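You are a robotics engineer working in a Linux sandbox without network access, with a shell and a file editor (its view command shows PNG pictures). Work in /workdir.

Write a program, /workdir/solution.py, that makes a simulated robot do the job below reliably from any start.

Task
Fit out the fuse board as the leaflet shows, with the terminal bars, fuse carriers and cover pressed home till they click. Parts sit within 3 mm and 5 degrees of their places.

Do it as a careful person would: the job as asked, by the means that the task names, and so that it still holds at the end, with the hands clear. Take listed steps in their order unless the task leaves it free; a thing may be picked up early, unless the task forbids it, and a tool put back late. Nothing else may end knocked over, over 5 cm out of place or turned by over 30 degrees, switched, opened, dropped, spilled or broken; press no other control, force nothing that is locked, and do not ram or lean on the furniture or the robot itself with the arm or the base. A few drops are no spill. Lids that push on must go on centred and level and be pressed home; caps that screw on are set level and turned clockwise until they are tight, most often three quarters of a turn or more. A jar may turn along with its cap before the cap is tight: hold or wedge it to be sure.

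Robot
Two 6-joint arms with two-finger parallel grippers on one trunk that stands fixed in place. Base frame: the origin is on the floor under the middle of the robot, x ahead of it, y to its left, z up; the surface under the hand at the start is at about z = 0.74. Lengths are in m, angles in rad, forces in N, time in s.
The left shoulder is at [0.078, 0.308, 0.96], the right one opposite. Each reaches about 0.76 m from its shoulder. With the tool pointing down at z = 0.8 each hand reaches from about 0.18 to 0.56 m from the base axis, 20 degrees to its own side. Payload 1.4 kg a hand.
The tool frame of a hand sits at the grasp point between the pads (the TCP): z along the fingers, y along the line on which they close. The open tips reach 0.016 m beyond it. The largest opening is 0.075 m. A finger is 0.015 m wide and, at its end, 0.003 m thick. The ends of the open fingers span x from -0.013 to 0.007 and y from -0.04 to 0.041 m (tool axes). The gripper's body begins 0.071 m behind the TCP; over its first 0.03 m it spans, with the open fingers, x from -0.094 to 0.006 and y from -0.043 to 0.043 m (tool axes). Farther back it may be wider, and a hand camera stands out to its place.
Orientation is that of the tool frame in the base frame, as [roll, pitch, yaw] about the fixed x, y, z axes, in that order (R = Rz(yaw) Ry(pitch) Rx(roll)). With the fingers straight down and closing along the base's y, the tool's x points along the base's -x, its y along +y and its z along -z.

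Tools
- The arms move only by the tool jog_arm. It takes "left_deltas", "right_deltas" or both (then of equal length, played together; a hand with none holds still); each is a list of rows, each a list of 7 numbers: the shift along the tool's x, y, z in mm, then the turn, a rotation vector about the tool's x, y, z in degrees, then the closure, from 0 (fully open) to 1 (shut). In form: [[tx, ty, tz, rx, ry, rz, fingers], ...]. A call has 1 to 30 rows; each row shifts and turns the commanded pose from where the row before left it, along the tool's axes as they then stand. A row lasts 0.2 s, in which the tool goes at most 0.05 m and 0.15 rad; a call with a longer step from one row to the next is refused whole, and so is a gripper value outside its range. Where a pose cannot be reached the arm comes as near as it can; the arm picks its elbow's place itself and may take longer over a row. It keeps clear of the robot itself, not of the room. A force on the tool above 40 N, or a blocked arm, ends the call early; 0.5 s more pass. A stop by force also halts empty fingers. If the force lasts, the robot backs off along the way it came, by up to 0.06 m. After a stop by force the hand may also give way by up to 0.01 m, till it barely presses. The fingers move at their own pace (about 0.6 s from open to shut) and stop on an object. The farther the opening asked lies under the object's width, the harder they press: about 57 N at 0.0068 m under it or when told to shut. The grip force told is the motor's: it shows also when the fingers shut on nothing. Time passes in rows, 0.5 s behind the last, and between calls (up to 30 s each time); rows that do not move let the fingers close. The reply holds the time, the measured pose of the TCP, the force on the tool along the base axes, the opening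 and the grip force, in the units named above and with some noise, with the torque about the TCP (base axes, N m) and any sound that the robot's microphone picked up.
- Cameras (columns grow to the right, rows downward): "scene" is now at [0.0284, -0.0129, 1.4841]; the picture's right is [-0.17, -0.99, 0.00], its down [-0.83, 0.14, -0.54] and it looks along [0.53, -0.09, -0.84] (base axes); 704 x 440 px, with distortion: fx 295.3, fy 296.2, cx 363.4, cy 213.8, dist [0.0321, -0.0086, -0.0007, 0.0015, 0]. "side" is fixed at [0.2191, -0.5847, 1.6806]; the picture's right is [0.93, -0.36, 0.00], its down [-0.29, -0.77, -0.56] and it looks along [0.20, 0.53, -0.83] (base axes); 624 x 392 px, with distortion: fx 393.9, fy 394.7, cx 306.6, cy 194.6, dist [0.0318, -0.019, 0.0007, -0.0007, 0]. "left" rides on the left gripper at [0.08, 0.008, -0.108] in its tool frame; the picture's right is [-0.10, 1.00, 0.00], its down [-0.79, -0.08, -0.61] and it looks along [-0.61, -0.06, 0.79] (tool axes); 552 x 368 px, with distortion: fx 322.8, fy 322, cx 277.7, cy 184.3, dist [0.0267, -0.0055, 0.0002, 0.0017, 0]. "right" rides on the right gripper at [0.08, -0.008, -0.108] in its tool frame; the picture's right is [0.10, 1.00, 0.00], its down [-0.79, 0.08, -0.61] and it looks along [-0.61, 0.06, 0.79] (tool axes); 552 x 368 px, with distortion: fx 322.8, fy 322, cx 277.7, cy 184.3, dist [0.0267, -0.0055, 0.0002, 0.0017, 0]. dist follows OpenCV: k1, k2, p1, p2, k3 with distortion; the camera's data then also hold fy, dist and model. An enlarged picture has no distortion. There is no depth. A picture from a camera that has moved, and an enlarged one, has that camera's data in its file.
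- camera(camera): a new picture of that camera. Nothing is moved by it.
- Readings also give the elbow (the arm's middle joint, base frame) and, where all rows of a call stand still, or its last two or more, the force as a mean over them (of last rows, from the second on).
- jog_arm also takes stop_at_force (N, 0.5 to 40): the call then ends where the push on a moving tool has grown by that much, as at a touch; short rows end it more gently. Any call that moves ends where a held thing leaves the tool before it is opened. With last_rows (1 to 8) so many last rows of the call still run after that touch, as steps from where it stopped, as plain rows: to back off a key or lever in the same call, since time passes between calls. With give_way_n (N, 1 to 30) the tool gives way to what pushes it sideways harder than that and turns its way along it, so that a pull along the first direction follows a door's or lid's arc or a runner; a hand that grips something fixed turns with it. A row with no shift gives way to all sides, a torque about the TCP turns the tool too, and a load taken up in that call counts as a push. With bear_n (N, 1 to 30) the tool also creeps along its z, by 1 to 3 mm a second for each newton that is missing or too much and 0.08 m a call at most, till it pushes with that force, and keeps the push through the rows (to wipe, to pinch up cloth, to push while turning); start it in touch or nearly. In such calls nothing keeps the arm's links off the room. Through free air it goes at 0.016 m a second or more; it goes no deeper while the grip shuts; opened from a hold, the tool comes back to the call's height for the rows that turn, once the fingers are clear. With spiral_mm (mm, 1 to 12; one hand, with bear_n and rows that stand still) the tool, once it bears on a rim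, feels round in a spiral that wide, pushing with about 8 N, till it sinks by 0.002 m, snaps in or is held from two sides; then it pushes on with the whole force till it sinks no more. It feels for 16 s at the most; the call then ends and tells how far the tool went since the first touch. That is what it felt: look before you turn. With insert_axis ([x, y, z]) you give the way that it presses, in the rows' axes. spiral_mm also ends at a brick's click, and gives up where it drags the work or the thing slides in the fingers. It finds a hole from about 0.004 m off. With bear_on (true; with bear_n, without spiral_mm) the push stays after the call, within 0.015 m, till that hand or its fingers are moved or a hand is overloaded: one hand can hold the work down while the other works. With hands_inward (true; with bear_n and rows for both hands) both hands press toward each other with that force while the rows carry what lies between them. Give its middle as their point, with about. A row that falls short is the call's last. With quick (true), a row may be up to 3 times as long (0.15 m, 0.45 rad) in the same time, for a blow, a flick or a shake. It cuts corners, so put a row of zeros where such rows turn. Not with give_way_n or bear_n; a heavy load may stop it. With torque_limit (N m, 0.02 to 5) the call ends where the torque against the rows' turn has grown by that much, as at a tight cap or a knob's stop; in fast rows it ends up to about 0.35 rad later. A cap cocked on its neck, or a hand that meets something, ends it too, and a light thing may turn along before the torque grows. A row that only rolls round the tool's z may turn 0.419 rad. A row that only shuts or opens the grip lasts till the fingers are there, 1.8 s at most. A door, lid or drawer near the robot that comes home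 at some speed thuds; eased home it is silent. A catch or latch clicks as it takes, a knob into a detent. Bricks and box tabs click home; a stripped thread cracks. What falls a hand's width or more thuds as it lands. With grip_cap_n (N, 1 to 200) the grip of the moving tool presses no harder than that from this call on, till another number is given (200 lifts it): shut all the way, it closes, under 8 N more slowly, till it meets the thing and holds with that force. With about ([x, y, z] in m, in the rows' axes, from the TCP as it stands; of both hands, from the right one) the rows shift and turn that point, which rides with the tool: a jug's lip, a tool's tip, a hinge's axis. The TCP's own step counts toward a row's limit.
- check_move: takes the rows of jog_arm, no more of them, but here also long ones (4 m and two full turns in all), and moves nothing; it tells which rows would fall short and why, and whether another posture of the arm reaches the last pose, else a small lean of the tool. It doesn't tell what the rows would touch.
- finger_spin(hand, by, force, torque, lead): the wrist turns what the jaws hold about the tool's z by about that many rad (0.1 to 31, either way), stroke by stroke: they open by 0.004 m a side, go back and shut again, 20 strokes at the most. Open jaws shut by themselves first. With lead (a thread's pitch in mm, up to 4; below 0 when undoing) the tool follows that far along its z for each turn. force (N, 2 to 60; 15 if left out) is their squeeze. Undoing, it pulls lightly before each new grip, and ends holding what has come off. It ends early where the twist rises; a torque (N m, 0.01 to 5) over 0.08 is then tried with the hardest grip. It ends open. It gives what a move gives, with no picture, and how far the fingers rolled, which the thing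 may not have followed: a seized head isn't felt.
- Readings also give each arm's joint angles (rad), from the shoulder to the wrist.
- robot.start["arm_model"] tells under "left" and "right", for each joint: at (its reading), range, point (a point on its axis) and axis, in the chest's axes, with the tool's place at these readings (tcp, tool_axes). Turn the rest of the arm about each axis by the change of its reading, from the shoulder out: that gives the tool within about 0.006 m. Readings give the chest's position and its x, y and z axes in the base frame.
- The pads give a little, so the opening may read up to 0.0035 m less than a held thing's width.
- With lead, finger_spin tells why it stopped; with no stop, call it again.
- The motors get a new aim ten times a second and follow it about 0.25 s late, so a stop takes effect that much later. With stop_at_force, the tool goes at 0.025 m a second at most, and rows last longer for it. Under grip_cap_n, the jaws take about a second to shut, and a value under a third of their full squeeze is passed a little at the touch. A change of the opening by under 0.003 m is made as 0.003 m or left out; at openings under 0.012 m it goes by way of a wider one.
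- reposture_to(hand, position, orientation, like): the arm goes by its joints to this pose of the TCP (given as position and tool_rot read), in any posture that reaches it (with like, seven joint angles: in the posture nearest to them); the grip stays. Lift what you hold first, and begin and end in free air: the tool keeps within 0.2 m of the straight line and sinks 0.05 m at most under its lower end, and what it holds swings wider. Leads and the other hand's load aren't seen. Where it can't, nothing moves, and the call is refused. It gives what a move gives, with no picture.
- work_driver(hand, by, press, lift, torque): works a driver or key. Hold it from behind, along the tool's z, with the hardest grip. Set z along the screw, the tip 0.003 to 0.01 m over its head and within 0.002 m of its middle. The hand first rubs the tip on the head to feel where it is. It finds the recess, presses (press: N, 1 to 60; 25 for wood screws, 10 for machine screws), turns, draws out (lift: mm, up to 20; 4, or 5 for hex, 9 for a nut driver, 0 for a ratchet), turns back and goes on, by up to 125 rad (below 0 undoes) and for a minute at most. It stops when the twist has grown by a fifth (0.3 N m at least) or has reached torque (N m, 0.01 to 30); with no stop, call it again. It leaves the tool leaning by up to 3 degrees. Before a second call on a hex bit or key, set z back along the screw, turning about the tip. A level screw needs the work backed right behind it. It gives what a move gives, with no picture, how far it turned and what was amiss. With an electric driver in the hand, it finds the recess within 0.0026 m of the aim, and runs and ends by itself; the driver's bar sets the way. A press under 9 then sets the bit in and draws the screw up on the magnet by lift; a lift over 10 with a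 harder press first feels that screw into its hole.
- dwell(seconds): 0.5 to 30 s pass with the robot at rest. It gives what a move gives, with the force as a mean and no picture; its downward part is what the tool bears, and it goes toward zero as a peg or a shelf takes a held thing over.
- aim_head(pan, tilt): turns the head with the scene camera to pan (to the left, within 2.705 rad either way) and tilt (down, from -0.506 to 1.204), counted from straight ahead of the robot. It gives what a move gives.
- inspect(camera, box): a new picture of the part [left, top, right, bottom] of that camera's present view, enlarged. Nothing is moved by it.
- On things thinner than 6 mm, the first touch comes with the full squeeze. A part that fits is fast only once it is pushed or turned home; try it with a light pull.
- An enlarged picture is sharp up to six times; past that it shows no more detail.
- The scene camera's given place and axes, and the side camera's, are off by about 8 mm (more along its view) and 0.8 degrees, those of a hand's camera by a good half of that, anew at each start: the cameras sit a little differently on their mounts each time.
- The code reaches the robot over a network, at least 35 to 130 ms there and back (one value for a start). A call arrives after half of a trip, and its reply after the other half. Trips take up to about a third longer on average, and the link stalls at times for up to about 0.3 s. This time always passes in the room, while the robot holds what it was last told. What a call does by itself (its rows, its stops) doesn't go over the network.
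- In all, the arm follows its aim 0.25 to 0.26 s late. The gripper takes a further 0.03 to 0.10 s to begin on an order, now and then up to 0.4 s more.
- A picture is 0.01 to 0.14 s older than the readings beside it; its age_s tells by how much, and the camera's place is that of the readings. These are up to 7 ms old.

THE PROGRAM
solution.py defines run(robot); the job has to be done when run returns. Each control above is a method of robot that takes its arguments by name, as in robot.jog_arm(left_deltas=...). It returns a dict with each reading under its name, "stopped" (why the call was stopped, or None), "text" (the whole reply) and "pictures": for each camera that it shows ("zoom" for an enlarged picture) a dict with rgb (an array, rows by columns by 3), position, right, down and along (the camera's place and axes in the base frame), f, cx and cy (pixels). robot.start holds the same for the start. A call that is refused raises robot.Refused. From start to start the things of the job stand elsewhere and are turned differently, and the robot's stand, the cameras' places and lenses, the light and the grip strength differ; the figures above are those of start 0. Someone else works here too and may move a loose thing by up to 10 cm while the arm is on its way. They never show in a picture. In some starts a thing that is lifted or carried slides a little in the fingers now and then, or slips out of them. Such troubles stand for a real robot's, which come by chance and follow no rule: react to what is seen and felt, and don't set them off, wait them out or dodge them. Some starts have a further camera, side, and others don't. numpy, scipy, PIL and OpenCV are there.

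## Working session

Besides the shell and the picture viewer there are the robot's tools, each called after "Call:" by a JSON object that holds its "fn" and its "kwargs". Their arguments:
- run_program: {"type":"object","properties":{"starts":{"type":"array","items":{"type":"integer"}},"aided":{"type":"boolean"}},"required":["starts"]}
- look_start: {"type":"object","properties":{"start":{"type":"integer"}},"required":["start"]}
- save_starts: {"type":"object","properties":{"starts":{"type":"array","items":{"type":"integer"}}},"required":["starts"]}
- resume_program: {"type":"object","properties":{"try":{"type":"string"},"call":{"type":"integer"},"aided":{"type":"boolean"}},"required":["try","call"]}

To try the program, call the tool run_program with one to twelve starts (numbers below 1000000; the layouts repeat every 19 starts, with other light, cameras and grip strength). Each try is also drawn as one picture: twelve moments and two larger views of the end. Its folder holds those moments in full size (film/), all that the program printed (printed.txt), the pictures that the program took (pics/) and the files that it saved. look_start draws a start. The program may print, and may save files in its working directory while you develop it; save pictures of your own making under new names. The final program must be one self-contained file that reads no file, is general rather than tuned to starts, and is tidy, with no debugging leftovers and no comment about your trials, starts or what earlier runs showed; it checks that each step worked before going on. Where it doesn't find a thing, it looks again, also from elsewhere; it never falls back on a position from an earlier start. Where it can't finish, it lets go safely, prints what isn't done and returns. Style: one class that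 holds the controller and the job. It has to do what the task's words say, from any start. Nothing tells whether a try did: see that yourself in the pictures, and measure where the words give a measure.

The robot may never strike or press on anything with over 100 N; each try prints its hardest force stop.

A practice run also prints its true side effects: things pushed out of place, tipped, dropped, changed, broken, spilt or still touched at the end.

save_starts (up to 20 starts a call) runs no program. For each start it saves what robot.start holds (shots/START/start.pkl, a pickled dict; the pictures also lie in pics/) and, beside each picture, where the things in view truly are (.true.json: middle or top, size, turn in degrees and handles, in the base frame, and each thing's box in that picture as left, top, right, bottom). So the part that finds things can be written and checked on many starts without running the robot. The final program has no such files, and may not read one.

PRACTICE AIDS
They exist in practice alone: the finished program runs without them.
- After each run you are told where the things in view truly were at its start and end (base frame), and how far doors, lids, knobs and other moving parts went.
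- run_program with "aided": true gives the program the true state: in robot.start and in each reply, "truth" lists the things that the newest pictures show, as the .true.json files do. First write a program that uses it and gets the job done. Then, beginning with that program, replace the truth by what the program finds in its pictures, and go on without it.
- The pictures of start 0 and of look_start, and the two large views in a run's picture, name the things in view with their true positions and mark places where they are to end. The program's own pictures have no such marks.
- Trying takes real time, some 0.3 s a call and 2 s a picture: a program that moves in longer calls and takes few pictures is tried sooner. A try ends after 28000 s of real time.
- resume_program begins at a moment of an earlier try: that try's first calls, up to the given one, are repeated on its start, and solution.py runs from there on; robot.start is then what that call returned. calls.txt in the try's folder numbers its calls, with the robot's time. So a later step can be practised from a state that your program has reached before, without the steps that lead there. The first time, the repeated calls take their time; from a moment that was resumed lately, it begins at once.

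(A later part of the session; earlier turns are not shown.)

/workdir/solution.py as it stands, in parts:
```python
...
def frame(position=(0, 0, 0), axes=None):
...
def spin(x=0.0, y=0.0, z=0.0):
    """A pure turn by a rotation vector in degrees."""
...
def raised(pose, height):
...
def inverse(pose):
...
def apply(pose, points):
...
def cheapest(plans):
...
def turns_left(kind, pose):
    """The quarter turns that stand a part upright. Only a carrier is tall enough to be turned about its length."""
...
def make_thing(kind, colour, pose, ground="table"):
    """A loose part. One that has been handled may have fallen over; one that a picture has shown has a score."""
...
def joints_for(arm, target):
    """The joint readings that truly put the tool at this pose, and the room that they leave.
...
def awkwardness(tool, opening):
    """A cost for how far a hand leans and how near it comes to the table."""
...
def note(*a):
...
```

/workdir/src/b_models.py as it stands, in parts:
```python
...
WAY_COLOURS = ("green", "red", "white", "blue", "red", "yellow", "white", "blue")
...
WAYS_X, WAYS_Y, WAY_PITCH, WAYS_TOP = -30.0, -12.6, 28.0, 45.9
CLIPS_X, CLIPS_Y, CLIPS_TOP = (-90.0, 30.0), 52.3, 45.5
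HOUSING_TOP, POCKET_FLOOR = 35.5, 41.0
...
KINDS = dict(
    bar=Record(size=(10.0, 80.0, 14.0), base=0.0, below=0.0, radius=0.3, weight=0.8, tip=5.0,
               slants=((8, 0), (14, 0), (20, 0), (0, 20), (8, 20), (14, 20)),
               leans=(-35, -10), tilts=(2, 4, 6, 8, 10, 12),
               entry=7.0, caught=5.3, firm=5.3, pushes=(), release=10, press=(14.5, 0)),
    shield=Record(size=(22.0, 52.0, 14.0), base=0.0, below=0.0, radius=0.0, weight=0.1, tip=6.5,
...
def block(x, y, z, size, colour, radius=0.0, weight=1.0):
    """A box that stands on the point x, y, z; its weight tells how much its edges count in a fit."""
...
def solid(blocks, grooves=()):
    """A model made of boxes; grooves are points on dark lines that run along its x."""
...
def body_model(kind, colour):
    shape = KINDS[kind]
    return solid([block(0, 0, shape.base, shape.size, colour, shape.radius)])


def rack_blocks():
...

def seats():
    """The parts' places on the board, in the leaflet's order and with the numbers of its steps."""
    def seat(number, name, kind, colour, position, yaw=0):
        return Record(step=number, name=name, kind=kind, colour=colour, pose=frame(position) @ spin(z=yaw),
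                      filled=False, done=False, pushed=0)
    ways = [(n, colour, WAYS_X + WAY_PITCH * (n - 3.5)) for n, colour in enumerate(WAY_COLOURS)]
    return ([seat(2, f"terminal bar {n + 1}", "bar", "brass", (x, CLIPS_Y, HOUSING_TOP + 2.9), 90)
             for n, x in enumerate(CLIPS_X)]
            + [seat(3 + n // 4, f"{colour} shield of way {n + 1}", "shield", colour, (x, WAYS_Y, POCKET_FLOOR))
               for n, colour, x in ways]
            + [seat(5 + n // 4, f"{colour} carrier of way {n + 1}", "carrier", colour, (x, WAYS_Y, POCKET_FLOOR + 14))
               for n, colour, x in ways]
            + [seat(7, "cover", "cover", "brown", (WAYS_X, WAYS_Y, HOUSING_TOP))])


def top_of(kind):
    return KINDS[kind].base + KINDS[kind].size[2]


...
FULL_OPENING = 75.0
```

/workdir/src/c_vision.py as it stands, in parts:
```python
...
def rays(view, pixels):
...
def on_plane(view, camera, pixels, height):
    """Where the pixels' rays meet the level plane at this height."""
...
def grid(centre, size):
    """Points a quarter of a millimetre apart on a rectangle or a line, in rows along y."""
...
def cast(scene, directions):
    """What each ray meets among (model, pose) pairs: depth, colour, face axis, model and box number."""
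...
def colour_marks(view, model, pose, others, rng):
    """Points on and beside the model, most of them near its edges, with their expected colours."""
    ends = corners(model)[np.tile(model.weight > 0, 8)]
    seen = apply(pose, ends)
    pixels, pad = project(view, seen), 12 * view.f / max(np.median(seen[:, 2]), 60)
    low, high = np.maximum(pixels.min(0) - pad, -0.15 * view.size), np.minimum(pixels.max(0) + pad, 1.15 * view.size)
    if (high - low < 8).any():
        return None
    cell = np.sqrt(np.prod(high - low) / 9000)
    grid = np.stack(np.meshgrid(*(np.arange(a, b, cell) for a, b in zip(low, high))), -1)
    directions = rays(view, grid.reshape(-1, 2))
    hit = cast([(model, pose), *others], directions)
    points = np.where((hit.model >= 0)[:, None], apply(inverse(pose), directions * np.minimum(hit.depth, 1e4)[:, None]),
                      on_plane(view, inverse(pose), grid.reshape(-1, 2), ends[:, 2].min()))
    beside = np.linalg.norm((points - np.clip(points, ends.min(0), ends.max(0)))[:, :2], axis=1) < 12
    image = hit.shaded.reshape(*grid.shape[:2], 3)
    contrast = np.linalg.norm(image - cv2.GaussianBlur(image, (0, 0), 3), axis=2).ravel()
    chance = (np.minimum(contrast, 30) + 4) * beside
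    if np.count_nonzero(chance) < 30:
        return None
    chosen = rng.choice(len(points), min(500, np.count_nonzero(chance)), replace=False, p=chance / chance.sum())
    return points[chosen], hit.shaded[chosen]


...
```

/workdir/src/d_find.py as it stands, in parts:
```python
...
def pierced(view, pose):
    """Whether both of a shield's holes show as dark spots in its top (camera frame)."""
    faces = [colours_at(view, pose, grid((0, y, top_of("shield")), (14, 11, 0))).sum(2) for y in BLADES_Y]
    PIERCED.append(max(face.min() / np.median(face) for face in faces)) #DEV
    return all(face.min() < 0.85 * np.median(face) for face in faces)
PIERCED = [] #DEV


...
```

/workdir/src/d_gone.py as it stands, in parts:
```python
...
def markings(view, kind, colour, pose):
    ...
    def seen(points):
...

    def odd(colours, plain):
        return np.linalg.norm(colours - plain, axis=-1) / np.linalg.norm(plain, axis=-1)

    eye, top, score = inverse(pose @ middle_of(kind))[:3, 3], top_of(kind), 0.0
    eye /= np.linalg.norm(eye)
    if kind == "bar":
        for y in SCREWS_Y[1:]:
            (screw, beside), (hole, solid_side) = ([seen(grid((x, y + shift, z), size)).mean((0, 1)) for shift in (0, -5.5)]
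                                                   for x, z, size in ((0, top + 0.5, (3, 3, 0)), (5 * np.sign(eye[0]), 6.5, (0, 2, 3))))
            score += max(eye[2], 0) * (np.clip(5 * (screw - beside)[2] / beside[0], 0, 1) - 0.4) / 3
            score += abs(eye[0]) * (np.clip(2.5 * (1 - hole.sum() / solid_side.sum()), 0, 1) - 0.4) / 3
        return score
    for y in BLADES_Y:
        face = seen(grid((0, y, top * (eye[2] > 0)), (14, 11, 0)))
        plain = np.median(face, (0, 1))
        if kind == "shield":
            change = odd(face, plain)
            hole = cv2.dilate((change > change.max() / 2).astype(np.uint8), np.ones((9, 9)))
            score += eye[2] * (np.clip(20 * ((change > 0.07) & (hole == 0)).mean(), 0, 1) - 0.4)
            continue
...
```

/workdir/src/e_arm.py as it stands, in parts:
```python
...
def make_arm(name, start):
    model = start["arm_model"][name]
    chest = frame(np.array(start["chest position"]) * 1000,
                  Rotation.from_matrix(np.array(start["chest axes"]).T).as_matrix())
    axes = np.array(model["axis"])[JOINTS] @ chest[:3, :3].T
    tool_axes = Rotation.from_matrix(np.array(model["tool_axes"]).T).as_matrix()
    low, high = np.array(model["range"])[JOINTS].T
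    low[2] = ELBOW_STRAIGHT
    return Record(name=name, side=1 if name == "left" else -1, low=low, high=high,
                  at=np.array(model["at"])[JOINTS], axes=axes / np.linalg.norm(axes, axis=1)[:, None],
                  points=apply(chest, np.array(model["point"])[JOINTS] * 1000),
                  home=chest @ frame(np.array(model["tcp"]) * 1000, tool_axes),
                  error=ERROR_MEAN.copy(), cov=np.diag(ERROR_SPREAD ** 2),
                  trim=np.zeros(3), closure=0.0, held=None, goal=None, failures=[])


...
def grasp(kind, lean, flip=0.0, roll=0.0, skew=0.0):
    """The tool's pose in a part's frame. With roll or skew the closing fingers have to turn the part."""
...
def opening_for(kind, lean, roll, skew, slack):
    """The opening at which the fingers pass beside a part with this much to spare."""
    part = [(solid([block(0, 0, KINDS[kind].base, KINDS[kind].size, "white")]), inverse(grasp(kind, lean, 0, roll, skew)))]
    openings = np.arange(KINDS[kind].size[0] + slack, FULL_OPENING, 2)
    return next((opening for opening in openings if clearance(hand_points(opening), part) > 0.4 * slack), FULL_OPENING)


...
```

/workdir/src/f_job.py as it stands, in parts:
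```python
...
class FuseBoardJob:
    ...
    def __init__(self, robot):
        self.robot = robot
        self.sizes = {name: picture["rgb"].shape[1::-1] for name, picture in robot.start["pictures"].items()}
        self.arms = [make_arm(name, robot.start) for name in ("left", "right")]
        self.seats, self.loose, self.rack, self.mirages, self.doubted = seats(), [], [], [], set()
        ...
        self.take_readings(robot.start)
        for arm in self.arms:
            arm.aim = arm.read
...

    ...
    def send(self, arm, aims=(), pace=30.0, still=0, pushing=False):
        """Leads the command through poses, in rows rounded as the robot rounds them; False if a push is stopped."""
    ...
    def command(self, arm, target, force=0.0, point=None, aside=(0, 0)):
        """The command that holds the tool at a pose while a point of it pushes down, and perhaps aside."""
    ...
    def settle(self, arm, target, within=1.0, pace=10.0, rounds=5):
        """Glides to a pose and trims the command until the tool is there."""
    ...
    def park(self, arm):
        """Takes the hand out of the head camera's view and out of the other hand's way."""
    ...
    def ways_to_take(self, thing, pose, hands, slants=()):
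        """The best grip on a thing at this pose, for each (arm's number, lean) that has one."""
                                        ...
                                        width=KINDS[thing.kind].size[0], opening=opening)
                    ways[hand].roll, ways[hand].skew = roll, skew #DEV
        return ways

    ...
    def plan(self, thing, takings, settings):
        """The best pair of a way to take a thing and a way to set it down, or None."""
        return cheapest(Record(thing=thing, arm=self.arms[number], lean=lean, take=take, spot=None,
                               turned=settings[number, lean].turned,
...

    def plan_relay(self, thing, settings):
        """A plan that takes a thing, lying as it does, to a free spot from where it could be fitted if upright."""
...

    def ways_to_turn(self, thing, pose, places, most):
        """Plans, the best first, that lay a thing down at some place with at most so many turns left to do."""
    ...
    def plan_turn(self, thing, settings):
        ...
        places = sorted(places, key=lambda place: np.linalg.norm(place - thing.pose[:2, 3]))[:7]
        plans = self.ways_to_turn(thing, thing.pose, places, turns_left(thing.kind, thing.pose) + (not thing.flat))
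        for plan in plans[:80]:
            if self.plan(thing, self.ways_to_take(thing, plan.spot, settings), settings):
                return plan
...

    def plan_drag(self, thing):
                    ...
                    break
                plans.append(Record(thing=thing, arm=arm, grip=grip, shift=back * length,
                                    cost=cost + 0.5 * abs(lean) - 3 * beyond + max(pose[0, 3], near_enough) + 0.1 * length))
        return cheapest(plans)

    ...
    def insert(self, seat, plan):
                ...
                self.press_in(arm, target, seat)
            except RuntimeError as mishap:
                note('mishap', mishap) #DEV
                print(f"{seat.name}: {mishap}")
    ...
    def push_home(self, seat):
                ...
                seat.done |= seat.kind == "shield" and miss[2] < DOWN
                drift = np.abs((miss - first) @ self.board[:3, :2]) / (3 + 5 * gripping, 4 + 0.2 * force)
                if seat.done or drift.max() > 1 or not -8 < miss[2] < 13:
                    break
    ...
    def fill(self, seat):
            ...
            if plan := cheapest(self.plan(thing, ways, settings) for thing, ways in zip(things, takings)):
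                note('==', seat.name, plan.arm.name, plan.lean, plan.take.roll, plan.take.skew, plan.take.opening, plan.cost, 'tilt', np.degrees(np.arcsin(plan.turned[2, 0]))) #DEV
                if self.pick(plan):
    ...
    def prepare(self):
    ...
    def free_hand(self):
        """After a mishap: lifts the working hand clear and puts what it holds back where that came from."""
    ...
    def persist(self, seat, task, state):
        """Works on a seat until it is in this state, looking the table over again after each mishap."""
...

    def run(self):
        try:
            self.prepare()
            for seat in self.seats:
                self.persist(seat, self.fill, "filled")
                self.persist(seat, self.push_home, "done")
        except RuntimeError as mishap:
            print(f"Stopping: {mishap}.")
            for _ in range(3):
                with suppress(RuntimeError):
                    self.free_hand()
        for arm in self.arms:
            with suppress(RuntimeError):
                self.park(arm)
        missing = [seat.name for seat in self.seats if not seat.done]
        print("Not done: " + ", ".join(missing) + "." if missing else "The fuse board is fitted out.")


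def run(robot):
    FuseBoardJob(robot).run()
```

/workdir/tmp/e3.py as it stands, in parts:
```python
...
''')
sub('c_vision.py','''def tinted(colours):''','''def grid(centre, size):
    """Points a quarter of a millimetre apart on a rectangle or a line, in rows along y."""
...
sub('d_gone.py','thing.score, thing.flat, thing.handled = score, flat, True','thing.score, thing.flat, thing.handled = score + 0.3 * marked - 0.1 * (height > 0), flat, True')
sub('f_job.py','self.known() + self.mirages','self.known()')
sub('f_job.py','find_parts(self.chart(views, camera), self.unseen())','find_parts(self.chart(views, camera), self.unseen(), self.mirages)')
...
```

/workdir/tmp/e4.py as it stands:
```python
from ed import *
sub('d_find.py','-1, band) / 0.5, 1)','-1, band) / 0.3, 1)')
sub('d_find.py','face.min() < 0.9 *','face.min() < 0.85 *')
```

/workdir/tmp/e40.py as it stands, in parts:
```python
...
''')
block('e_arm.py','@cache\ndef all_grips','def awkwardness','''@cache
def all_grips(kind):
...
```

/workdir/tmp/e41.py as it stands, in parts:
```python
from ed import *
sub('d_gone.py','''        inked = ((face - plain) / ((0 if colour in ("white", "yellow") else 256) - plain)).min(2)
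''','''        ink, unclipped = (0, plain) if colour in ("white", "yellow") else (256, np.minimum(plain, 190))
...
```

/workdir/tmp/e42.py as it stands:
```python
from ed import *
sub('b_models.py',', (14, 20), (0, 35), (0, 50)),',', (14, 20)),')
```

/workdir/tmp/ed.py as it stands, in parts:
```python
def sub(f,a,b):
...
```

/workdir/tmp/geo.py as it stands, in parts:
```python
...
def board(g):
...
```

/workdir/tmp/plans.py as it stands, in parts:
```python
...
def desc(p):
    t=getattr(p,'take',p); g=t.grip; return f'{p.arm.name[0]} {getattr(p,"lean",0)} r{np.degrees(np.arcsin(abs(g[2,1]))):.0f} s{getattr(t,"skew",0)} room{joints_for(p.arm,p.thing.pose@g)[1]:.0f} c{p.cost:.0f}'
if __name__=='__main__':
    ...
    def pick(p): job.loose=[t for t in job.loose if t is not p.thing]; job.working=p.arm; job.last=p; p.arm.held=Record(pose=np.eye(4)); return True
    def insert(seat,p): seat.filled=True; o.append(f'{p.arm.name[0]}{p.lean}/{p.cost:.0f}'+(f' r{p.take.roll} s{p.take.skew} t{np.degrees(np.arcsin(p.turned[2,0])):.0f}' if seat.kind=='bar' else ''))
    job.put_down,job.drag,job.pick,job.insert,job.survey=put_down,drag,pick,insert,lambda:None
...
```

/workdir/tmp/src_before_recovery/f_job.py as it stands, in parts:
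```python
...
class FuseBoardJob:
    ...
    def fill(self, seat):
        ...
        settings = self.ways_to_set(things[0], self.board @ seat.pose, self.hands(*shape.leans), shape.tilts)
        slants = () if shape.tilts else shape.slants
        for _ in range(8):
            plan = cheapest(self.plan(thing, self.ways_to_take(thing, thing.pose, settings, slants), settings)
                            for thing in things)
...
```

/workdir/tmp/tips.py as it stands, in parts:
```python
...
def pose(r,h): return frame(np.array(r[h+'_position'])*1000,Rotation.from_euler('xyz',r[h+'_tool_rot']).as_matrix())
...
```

```bash
cd /workdir; for f in runs/*/notes.txt; do grep -h -B3 "TEXT.*held thing left" $f | grep -v "^--" | cut -c1-110 | sed "s|^|$(echo $f | cut -d/ -f2) |" | tail -n 8; done | grep -v "settle" | head -90; cat build.py
```

```text
029_start57  253   563 bear 4 (0, 0) [-2.2 -3.5 8.7] [-1.3 -1.1 14.3] [1.5 0.8 -0.0] True
029_start57  253   563 MISHAP the terminal bar 2 does not go in
029_start57  254   566 TEXT stopped in row 12 (right hand): the held thing left the tool; the commanded pose is now the me
033_start90  109   253 loose 0.54 1.00 [0.1 -0.3 0.5 -0.0 -0.0 0.4]
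033_start90  111   258 gripped [-0.1 1.2 1.6] 9.50
033_start90  114   262 TEXT stopped in row 5 (right hand): the held thing left the tool; the commanded pose is now the mea
035_start89  784  1561 gripped [-1.3 0.5 -1.9] 59.30
035_start89  787  1566 TEXT stopped in row 5 (left hand): the held thing left the tool; the commanded pose is now the meas
042_start96  130   264 gripped [-0.5 -0.1 -0.5] 9.00
042_start96  131   266 TEXT stopped in row 9 (right hand): the held thing left the tool; the commanded pose is now the mea
042_start97  126   266 loose 0.54 0.97 [-0.1 0.3 0.1 0.1 -0.0 0.3]
042_start97  128   271 gripped [-0.4 -0.1 1.9] 9.20
042_start97  130   275 TEXT stopped in row 4 (right hand): the held thing left the tool; the commanded pose is now the mea
043_start97  129   276 loose 0.54 1.00 [-0.4 0.5 -0.1 0.1 -0.0 0.1]
043_start97  131   282 gripped [-0.8 -0.4 1.1] 9.20
043_start97  133   286 TEXT stopped in row 3 (right hand): the held thing left the tool; the commanded pose is now the mea
044_start103  491   982 loose 0.74 0.89 [-0.3 0.1 0.6 0.0 0.1 -0.1]
044_start103  493   987 gripped [0.5 0.8 2.6] 19.10
044_start103  494   990 TEXT stopped in row 8 (right hand): the held thing left the tool; the commanded pose is now the mea
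048_start110   51   116 loose 0.54 0.99 [-0.5 0.7 0.3 -0.3 -0.0 -0.4]
048_start110   53   123 gripped [-0.0 -1.2 1.1] 9.20
048_start110   55   126 TEXT stopped in row 1 (right hand): the held thing left the tool; the commanded pose is now the mea
051_start110   75   164 gripped [-0.3 0.2 -0.6] 9.20
051_start110   76   167 TEXT stopped in row 7 (left hand): the held thing left the tool; the commanded pose is now the meas
051_start110  554  1120 loose 0.71 0.97 [-0.5 -0.7 -0.3 -0.2 0.0 -0.1]
051_start110  556  1125 gripped [0.3 0.5 1.8] 19.10
051_start110  557  1126 TEXT stopped in row 7 (right hand): the held thing left the tool; the commanded pose is now the mea
import sys,glob,re
src=''.join(open(f).read() for f in sorted(glob.glob('/workdir/src/[a-f]_*.py')))
open('/workdir/main.py','w').write(src)
if 'final' in sys.argv: out=''.join(l for l in src.splitlines(True) if not l.rstrip().endswith('#DEV'))
else: out=src+'\n'+open('/workdir/src/dev.py').read()+''.join(open(f).read() for f in sys.argv[1:])
open('/workdir/solution.py','w').write(out)
```

```bash
cd /workdir/tmp; cat > e43.py <<'E'
from ed import *
# seats without step numbers
block('b_models.py','def seats():','def top_of','''def seats():
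    """The parts' places on the board, in the leaflet's order."""
    def seat(name, kind, colour, position, yaw=0):
        return Record(name=name, kind=kind, colour=colour, pose=frame(position) @ spin(z=yaw),
                      filled=False, done=False, pushed=0)
    bars = [seat(f"terminal bar {n + 1}", "bar", "brass", (x, CLIPS_Y, HOUSING_TOP + 2.9), 90)
            for n, x in enumerate(CLIPS_X)]
    ways = [seat(f"{colour} {kind} of way {n + 1}", kind, colour, (WAYS_X + WAY_PITCH * (n - 3.5), WAYS_Y, z))
            for kind, z in (("shield", POCKET_FLOOR), ("carrier", POCKET_FLOOR + 14))
            for n, colour in enumerate(WAY_COLOURS)]
    return [*bars, *ways, seat("cover", "cover", "brown", (WAYS_X, WAYS_Y, HOUSING_TOP))]


''')
sub('c_vision.py','''    grid = np.stack(np.meshgrid(*(np.arange(a, b, cell) for a, b in zip(low, high))), -1)
    directions = rays(view, grid.reshape(-1, 2))
    hit = cast([(model, pose), *others], directions)
    points = np.where((hit.model >= 0)[:, None], apply(inverse(pose), directions * np.minimum(hit.depth, 1e4)[:, None]),
                      on_plane(view, inverse(pose), grid.reshape(-1, 2), ends[:, 2].min()))
''','''    mesh = np.stack(np.meshgrid(*(np.arange(a, b, cell) for a, b in zip(low, high))), -1)
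    directions = rays(view, mesh.reshape(-1, 2))
    hit = cast([(model, pose), *others], directions)
    points = np.where((hit.model >= 0)[:, None], apply(inverse(pose), directions * np.minimum(hit.depth, 1e4)[:, None]),
                      on_plane(view, inverse(pose), mesh.reshape(-1, 2), ends[:, 2].min()))
''')
sub('c_vision.py','hit.shaded.reshape(*grid.shape[:2], 3)','hit.shaded.reshape(*mesh.shape[:2], 3)')
sub('d_find.py','''    PIERCED.append(max(face.min() / np.median(face) for face in faces)) #DEV
''','')
sub('d_find.py','''PIERCED = [] #DEV
''','')
sub('d_gone.py','''            (screw, beside), (hole, solid_side) = ([seen(grid((x, y + shift, z), size)).mean((0, 1)) for shift in (0, -5.5)]
                                                   for x, z, size in ((0, top + 0.5, (3, 3, 0)), (5 * np.sign(eye[0]), 6.5, (0, 2, 3))))
            score += max(eye[2], 0) * (np.clip(5 * (screw - beside)[2] / beside[0], 0, 1) - 0.4) / 3
            score += abs(eye[0]) * (np.clip(2.5 * (1 - hole.sum() / solid_side.sum()), 0, 1) - 0.4) / 3
''','''            screw, beside = (seen(grid((0, at, top + 0.5), (3, 3, 0))).mean((0, 1)) for at in (y, y - 5.5))
            hole, wall = (seen(grid((5 * np.sign(eye[0]), at, 6.5), (0, 2, 3))).mean() for at in (y, y - 5.5))
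            score += max(eye[2], 0) * (np.clip(5 * (screw - beside)[2] / beside[0], 0, 1) - 0.4) / 3
            score += abs(eye[0]) * (np.clip(2.5 * (1 - hole / wall), 0, 1) - 0.4) / 3
''')
sub('e_arm.py','held=None, goal=None, failures=[])','held=None, goal=np.eye(4), failures=[])')
sub('e_arm.py','''    part = [(solid([block(0, 0, KINDS[kind].base, KINDS[kind].size, "white")]), inverse(grasp(kind, lean, 0, roll, skew)))]
    openings = np.arange(KINDS[kind].size[0] + slack, FULL_OPENING, 2)
''','''    shape = KINDS[kind]
    part = [(solid([block(0, 0, shape.base, shape.size, "white")]), inverse(grasp(kind, lean, 0, roll, skew)))]
    openings = np.arange(shape.size[0] + slack, FULL_OPENING, 2)
''')
sub('f_job.py','''                drift = np.abs((miss - first) @ self.board[:3, :2]) / (3 + 5 * gripping, 4 + 0.2 * force)
''','''                leeway = 8 if gripping or seat.kind == "cover" else 3, 4 + 0.2 * force
                drift = np.abs((miss - first) @ self.board[:3, :2]) / leeway
''')
sub('f_job.py','''            except RuntimeError as mishap:
                note('MISHAP', mishap) #DEV''','''            except (RuntimeError, self.robot.Refused) as mishap:
                note('MISHAP', mishap) #DEV''')
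block('f_job.py','    def run(self):','def run(robot)','''    def run(self):
        try:
            self.prepare()
            for seat in self.seats:
                self.persist(seat, self.fill, "filled")
                self.persist(seat, self.push_home, "done")
        except Exception as mishap:
            note(__import__('traceback').format_exc()) #DEV
            print(f"Stopping: {mishap}.")
            for _ in range(3):
                with suppress(RuntimeError, self.robot.Refused):
                    self.free_hand()
        for arm in self.arms * 2:
            with suppress(RuntimeError, self.robot.Refused):
                self.park(arm)
        missing = [seat.name for seat in self.seats if not seat.done]
        print("Not done: " + ", ".join(missing) + "." if missing else "The fuse board is fitted out.")


''')
E
python3 e43.py; cd ..; python3 build.py final; awk 'length>120{print FILENAME": "FNR": "length": "$0}' solution.py; python3 -m pyflakes solution.py 2>&1 | head; python3 -m flake8 --version 2>&1 | head -1
python3 - <<'E'
import ast,re
s=open('/workdir/solution.py').read(); t=ast.parse(s)
names=[n.name for n in ast.walk(t) if isinstance(n,ast.FunctionDef)]+[x.id for n in t.body if isinstance(n,ast.Assign) for tt in n.targets for x in ast.walk(tt) if isinstance(x,ast.Name)]+[a.asname or a.name for n in t.body if isinstance(n,(ast.Import,ast.ImportFrom)) for a in n.names]
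print('used once:',[n for n in names if len(re.findall(r'\b'+n+r'\b',s))<2])
kw={k.arg for n in ast.walk(t) if isinstance(n,ast.Call) and getattr(n.func,'id','')=='Record' for k in n.keywords if k.arg}
loads={n.attr for n in ast.walk(t) if isinstance(n,ast.Attribute) and isinstance(n.ctx,ast.Load)}
print('unread fields',kw-loads,{n.attr for n in ast.walk(t) if isinstance(n,ast.Attribute) and isinstance(n.ctx,ast.Store)}-loads)
for f in ast.walk(t):
    if isinstance(f,ast.FunctionDef):
        ld={n.id for n in ast.walk(f) if isinstance(n,ast.Name) and isinstance(n.ctx,ast.Load)}
        st={n.id for n in ast.walk(f) if isinstance(n,ast.Name) and isinstance(n.ctx,ast.Store)}|{a.arg for a in f.args.args}
        if st-ld-{'_','self'}: print(f.name,st-ld-{'_','self'})
print(len(s.splitlines()))
E
```

```text
solution.py: 1085: 121:             position, angles, joints = (reply[f"{arm.name}_{name}"] for name in ("position", "tool_rot", "joint angles"))
solution.py: 1460: 123:                                cost=take.cost + settings[number, lean].cost + 10 * (self.arms[number] is not self.working))
solution.py: 1490: 124:                 cost = take.cost + awkwardness(pose @ take.grip, take.opening) + awkwardness(rest @ take.grip, take.opening)
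solution.py: 1512: 125:         return next((plan for plan in plans[:80] if self.ways_to_turn(thing, plan.spot, [plan.place], plan.turns - 1)), None)
solution.py: 1527: 124:                                     cost=cost + 0.5 * abs(lean) - 3 * beyond + max(pose[0, 3], near_enough) + 0.1 * length))
solution.py: 1551: 121:         after = make_thing(thing.kind, thing.colour, *((thing.pose, thing.ground) if plan.spot is None else [plan.spot]))
solution.py: 1609: 121:             self.settle(arm, raised(place @ inverse(arm.held.pose), height + (0 if count else 5)), 1.0 if count else 2.5)
solution.py: 1703: 122:             self.send(arm, [self.command(arm, raised(plan.target, -3 * gripping), 1.2 * gripping)], pace=15, pushing=True)
solution.py: 1717: 127:             takings = [self.ways_to_take(thing, thing.pose, settings, () if shape.tilts else shape.slants) for thing in things]
python3.13: No module named pyflakes
python3.13: No module named flake8
used once: ['__init__']
unread fields {'lean'} set()
1805
```

```bash
cd /workdir/tmp; cat > e44.py <<'E'
from ed import *
F='f_job.py'
sub(F,'for arm in self.arms * 2:','for arm in self.arms:')
sub(F,'''            position, angles, joints = (reply[f"{arm.name}_{name}"] for name in ("position", "tool_rot", "joint angles"))
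''','''            position, angles, joints = (reply[f"{arm.name}_{key}"] for key in ("position", "tool_rot", "joint angles"))
''')
block(F,'        return cheapest(Record(thing=thing, arm=self.arms[number], lean=lean','    def plan_relay','''        return cheapest(Record(thing=thing, arm=self.arms[hand[0]], take=take, spot=None, turned=settings[hand].turned,
                               cost=take.cost + settings[hand].cost + 10 * (self.arms[hand[0]] is not self.working))
                        for hand, take in takings.items() if hand in settings)

''')
sub(F,'ways[hand].roll, ways[hand].skew = roll, skew #DEV','ways[hand].roll, ways[hand].skew, ways[hand].lean = roll, skew, hand[1] #DEV')
s=open('/workdir/src/f_job.py').read().replace('plan.lean','plan.take.lean'); open('/workdir/src/f_job.py','w').write(s)
sub(F,'''                cost = take.cost + awkwardness(pose @ take.grip, take.opening) + awkwardness(rest @ take.grip, take.opening)
''','''                cost = take.cost + sum(awkwardness(end @ take.grip, take.opening) for end in (pose, rest))
''')
sub(F,'''        plans = self.ways_to_turn(thing, thing.pose, places, turns_left(thing.kind, thing.pose) + (not thing.flat))
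        for plan in plans[:80]:
''','''        plans = self.ways_to_turn(thing, thing.pose, places, turns_left(thing.kind, thing.pose) + (not thing.flat))[:80]
        for plan in plans:
''')
sub(F,'for plan in plans[:80] if self.ways_to_turn','for plan in plans if self.ways_to_turn')
sub(F,'''                plans.append(Record(thing=thing, arm=arm, grip=grip, shift=back * length,
                                    cost=cost + 0.5 * abs(lean) - 3 * beyond + max(pose[0, 3], near_enough) + 0.1 * length))
''','''                effort = cost + 0.5 * abs(lean) - 3 * beyond + 0.1 * length
                plans.append(Record(thing=thing, arm=arm, grip=grip, shift=back * length,
                                    cost=effort + max(pose[0, 3], near_enough)))
''')
sub(F,'''        after = make_thing(thing.kind, thing.colour, *((thing.pose, thing.ground) if plan.spot is None else [plan.spot]))
        rest = arm.joints if plan.spot is None else joints_for(arm, plan.spot @ plan.turned @ inverse(held))[0]
''','''        if plan.spot is None:
            after, rest = make_thing(thing.kind, thing.colour, thing.pose, thing.ground), arm.joints
        else:
            after = make_thing(thing.kind, thing.colour, plan.spot)
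            rest = joints_for(arm, plan.spot @ plan.turned @ inverse(held))[0]
''')
sub(F,'''            self.settle(arm, raised(place @ inverse(arm.held.pose), height + (0 if count else 5)), 1.0 if count else 2.5)
''','''            over, within = (height, 1.0) if count else (height + 5, 2.5)
            self.settle(arm, raised(place @ inverse(arm.held.pose), over), within)
''')
sub(F,'''            self.send(arm, [self.command(arm, raised(plan.target, -3 * gripping), 1.2 * gripping)], pace=15, pushing=True)
''','''            eased = self.command(arm, raised(plan.target, -3 * gripping), 1.2 * gripping)
            self.send(arm, [eased], pace=15, pushing=True)
''')
sub(F,'''            takings = [self.ways_to_take(thing, thing.pose, settings, () if shape.tilts else shape.slants) for thing in things]
''','''            slants = () if shape.tilts else shape.slants
            takings = [self.ways_to_take(thing, thing.pose, settings, slants) for thing in things]
''')
E
python3 e44.py; cd ..; sed -i 's/{getattr(p,"lean",0)}/{getattr(t,"lean",0)}/; s/{p.lean}/{p.take.lean}/' tmp/plans.py; python3 build.py final; awk 'length>120{print FILENAME": "FNR": "length": "$0}' solution.py; grep -n "note(\|DEV\|DEG" solution.py; python3 -c "import solution"; export OMP_NUM_THREADS=1 OPENBLAS_NUM_THREADS=1; python3 tmp/plans.py 1 & python3 tmp/plans.py 4; wait
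```

```text
1 [relay [ 634. -231.] r -10 r14 s0 room22 c81 to [360. -60.] -45] l-25/33 r0 s0 t2 [DRAG [ 774. -260.] r 0 r58 s0 room9 c700 by [-120.    1.]] [relay [ 654. -258.] r 0 r20 s0 room16 c115 to [ 405. -120.] 0] r-30/47 r0 s0 t-8 l10/12 l10/16 l15/19 l15/19 l35/39 l25/24 l30/26 l35/29 r52/35 r48/37 r40/28 r35/24 r30/22 r25/19 r20/18 r20/17 l30/22 t=12
4 [relay [ 682. -205.] r 25 r20 s0 room22 c115 to [405. -60.] -45] l-25/56 r0 s0 t10 [relay [ 701. -386.] r 44 r14 s-20 room22 c132 to [ 405. -120.] 45] r-30/46 r0 s0 t-8 l15/15 l15/19 l20/21 l20/21 l25/24 l30/26 l40/31 l40/44 r52/34 r44/36 r40/28 r35/24 r30/22 r25/19 r20/17 r20/17 [relay [793. 253.] l 68 r0 s0 room19 c72 to [470. 300.] 45] l25/10 t=14
```

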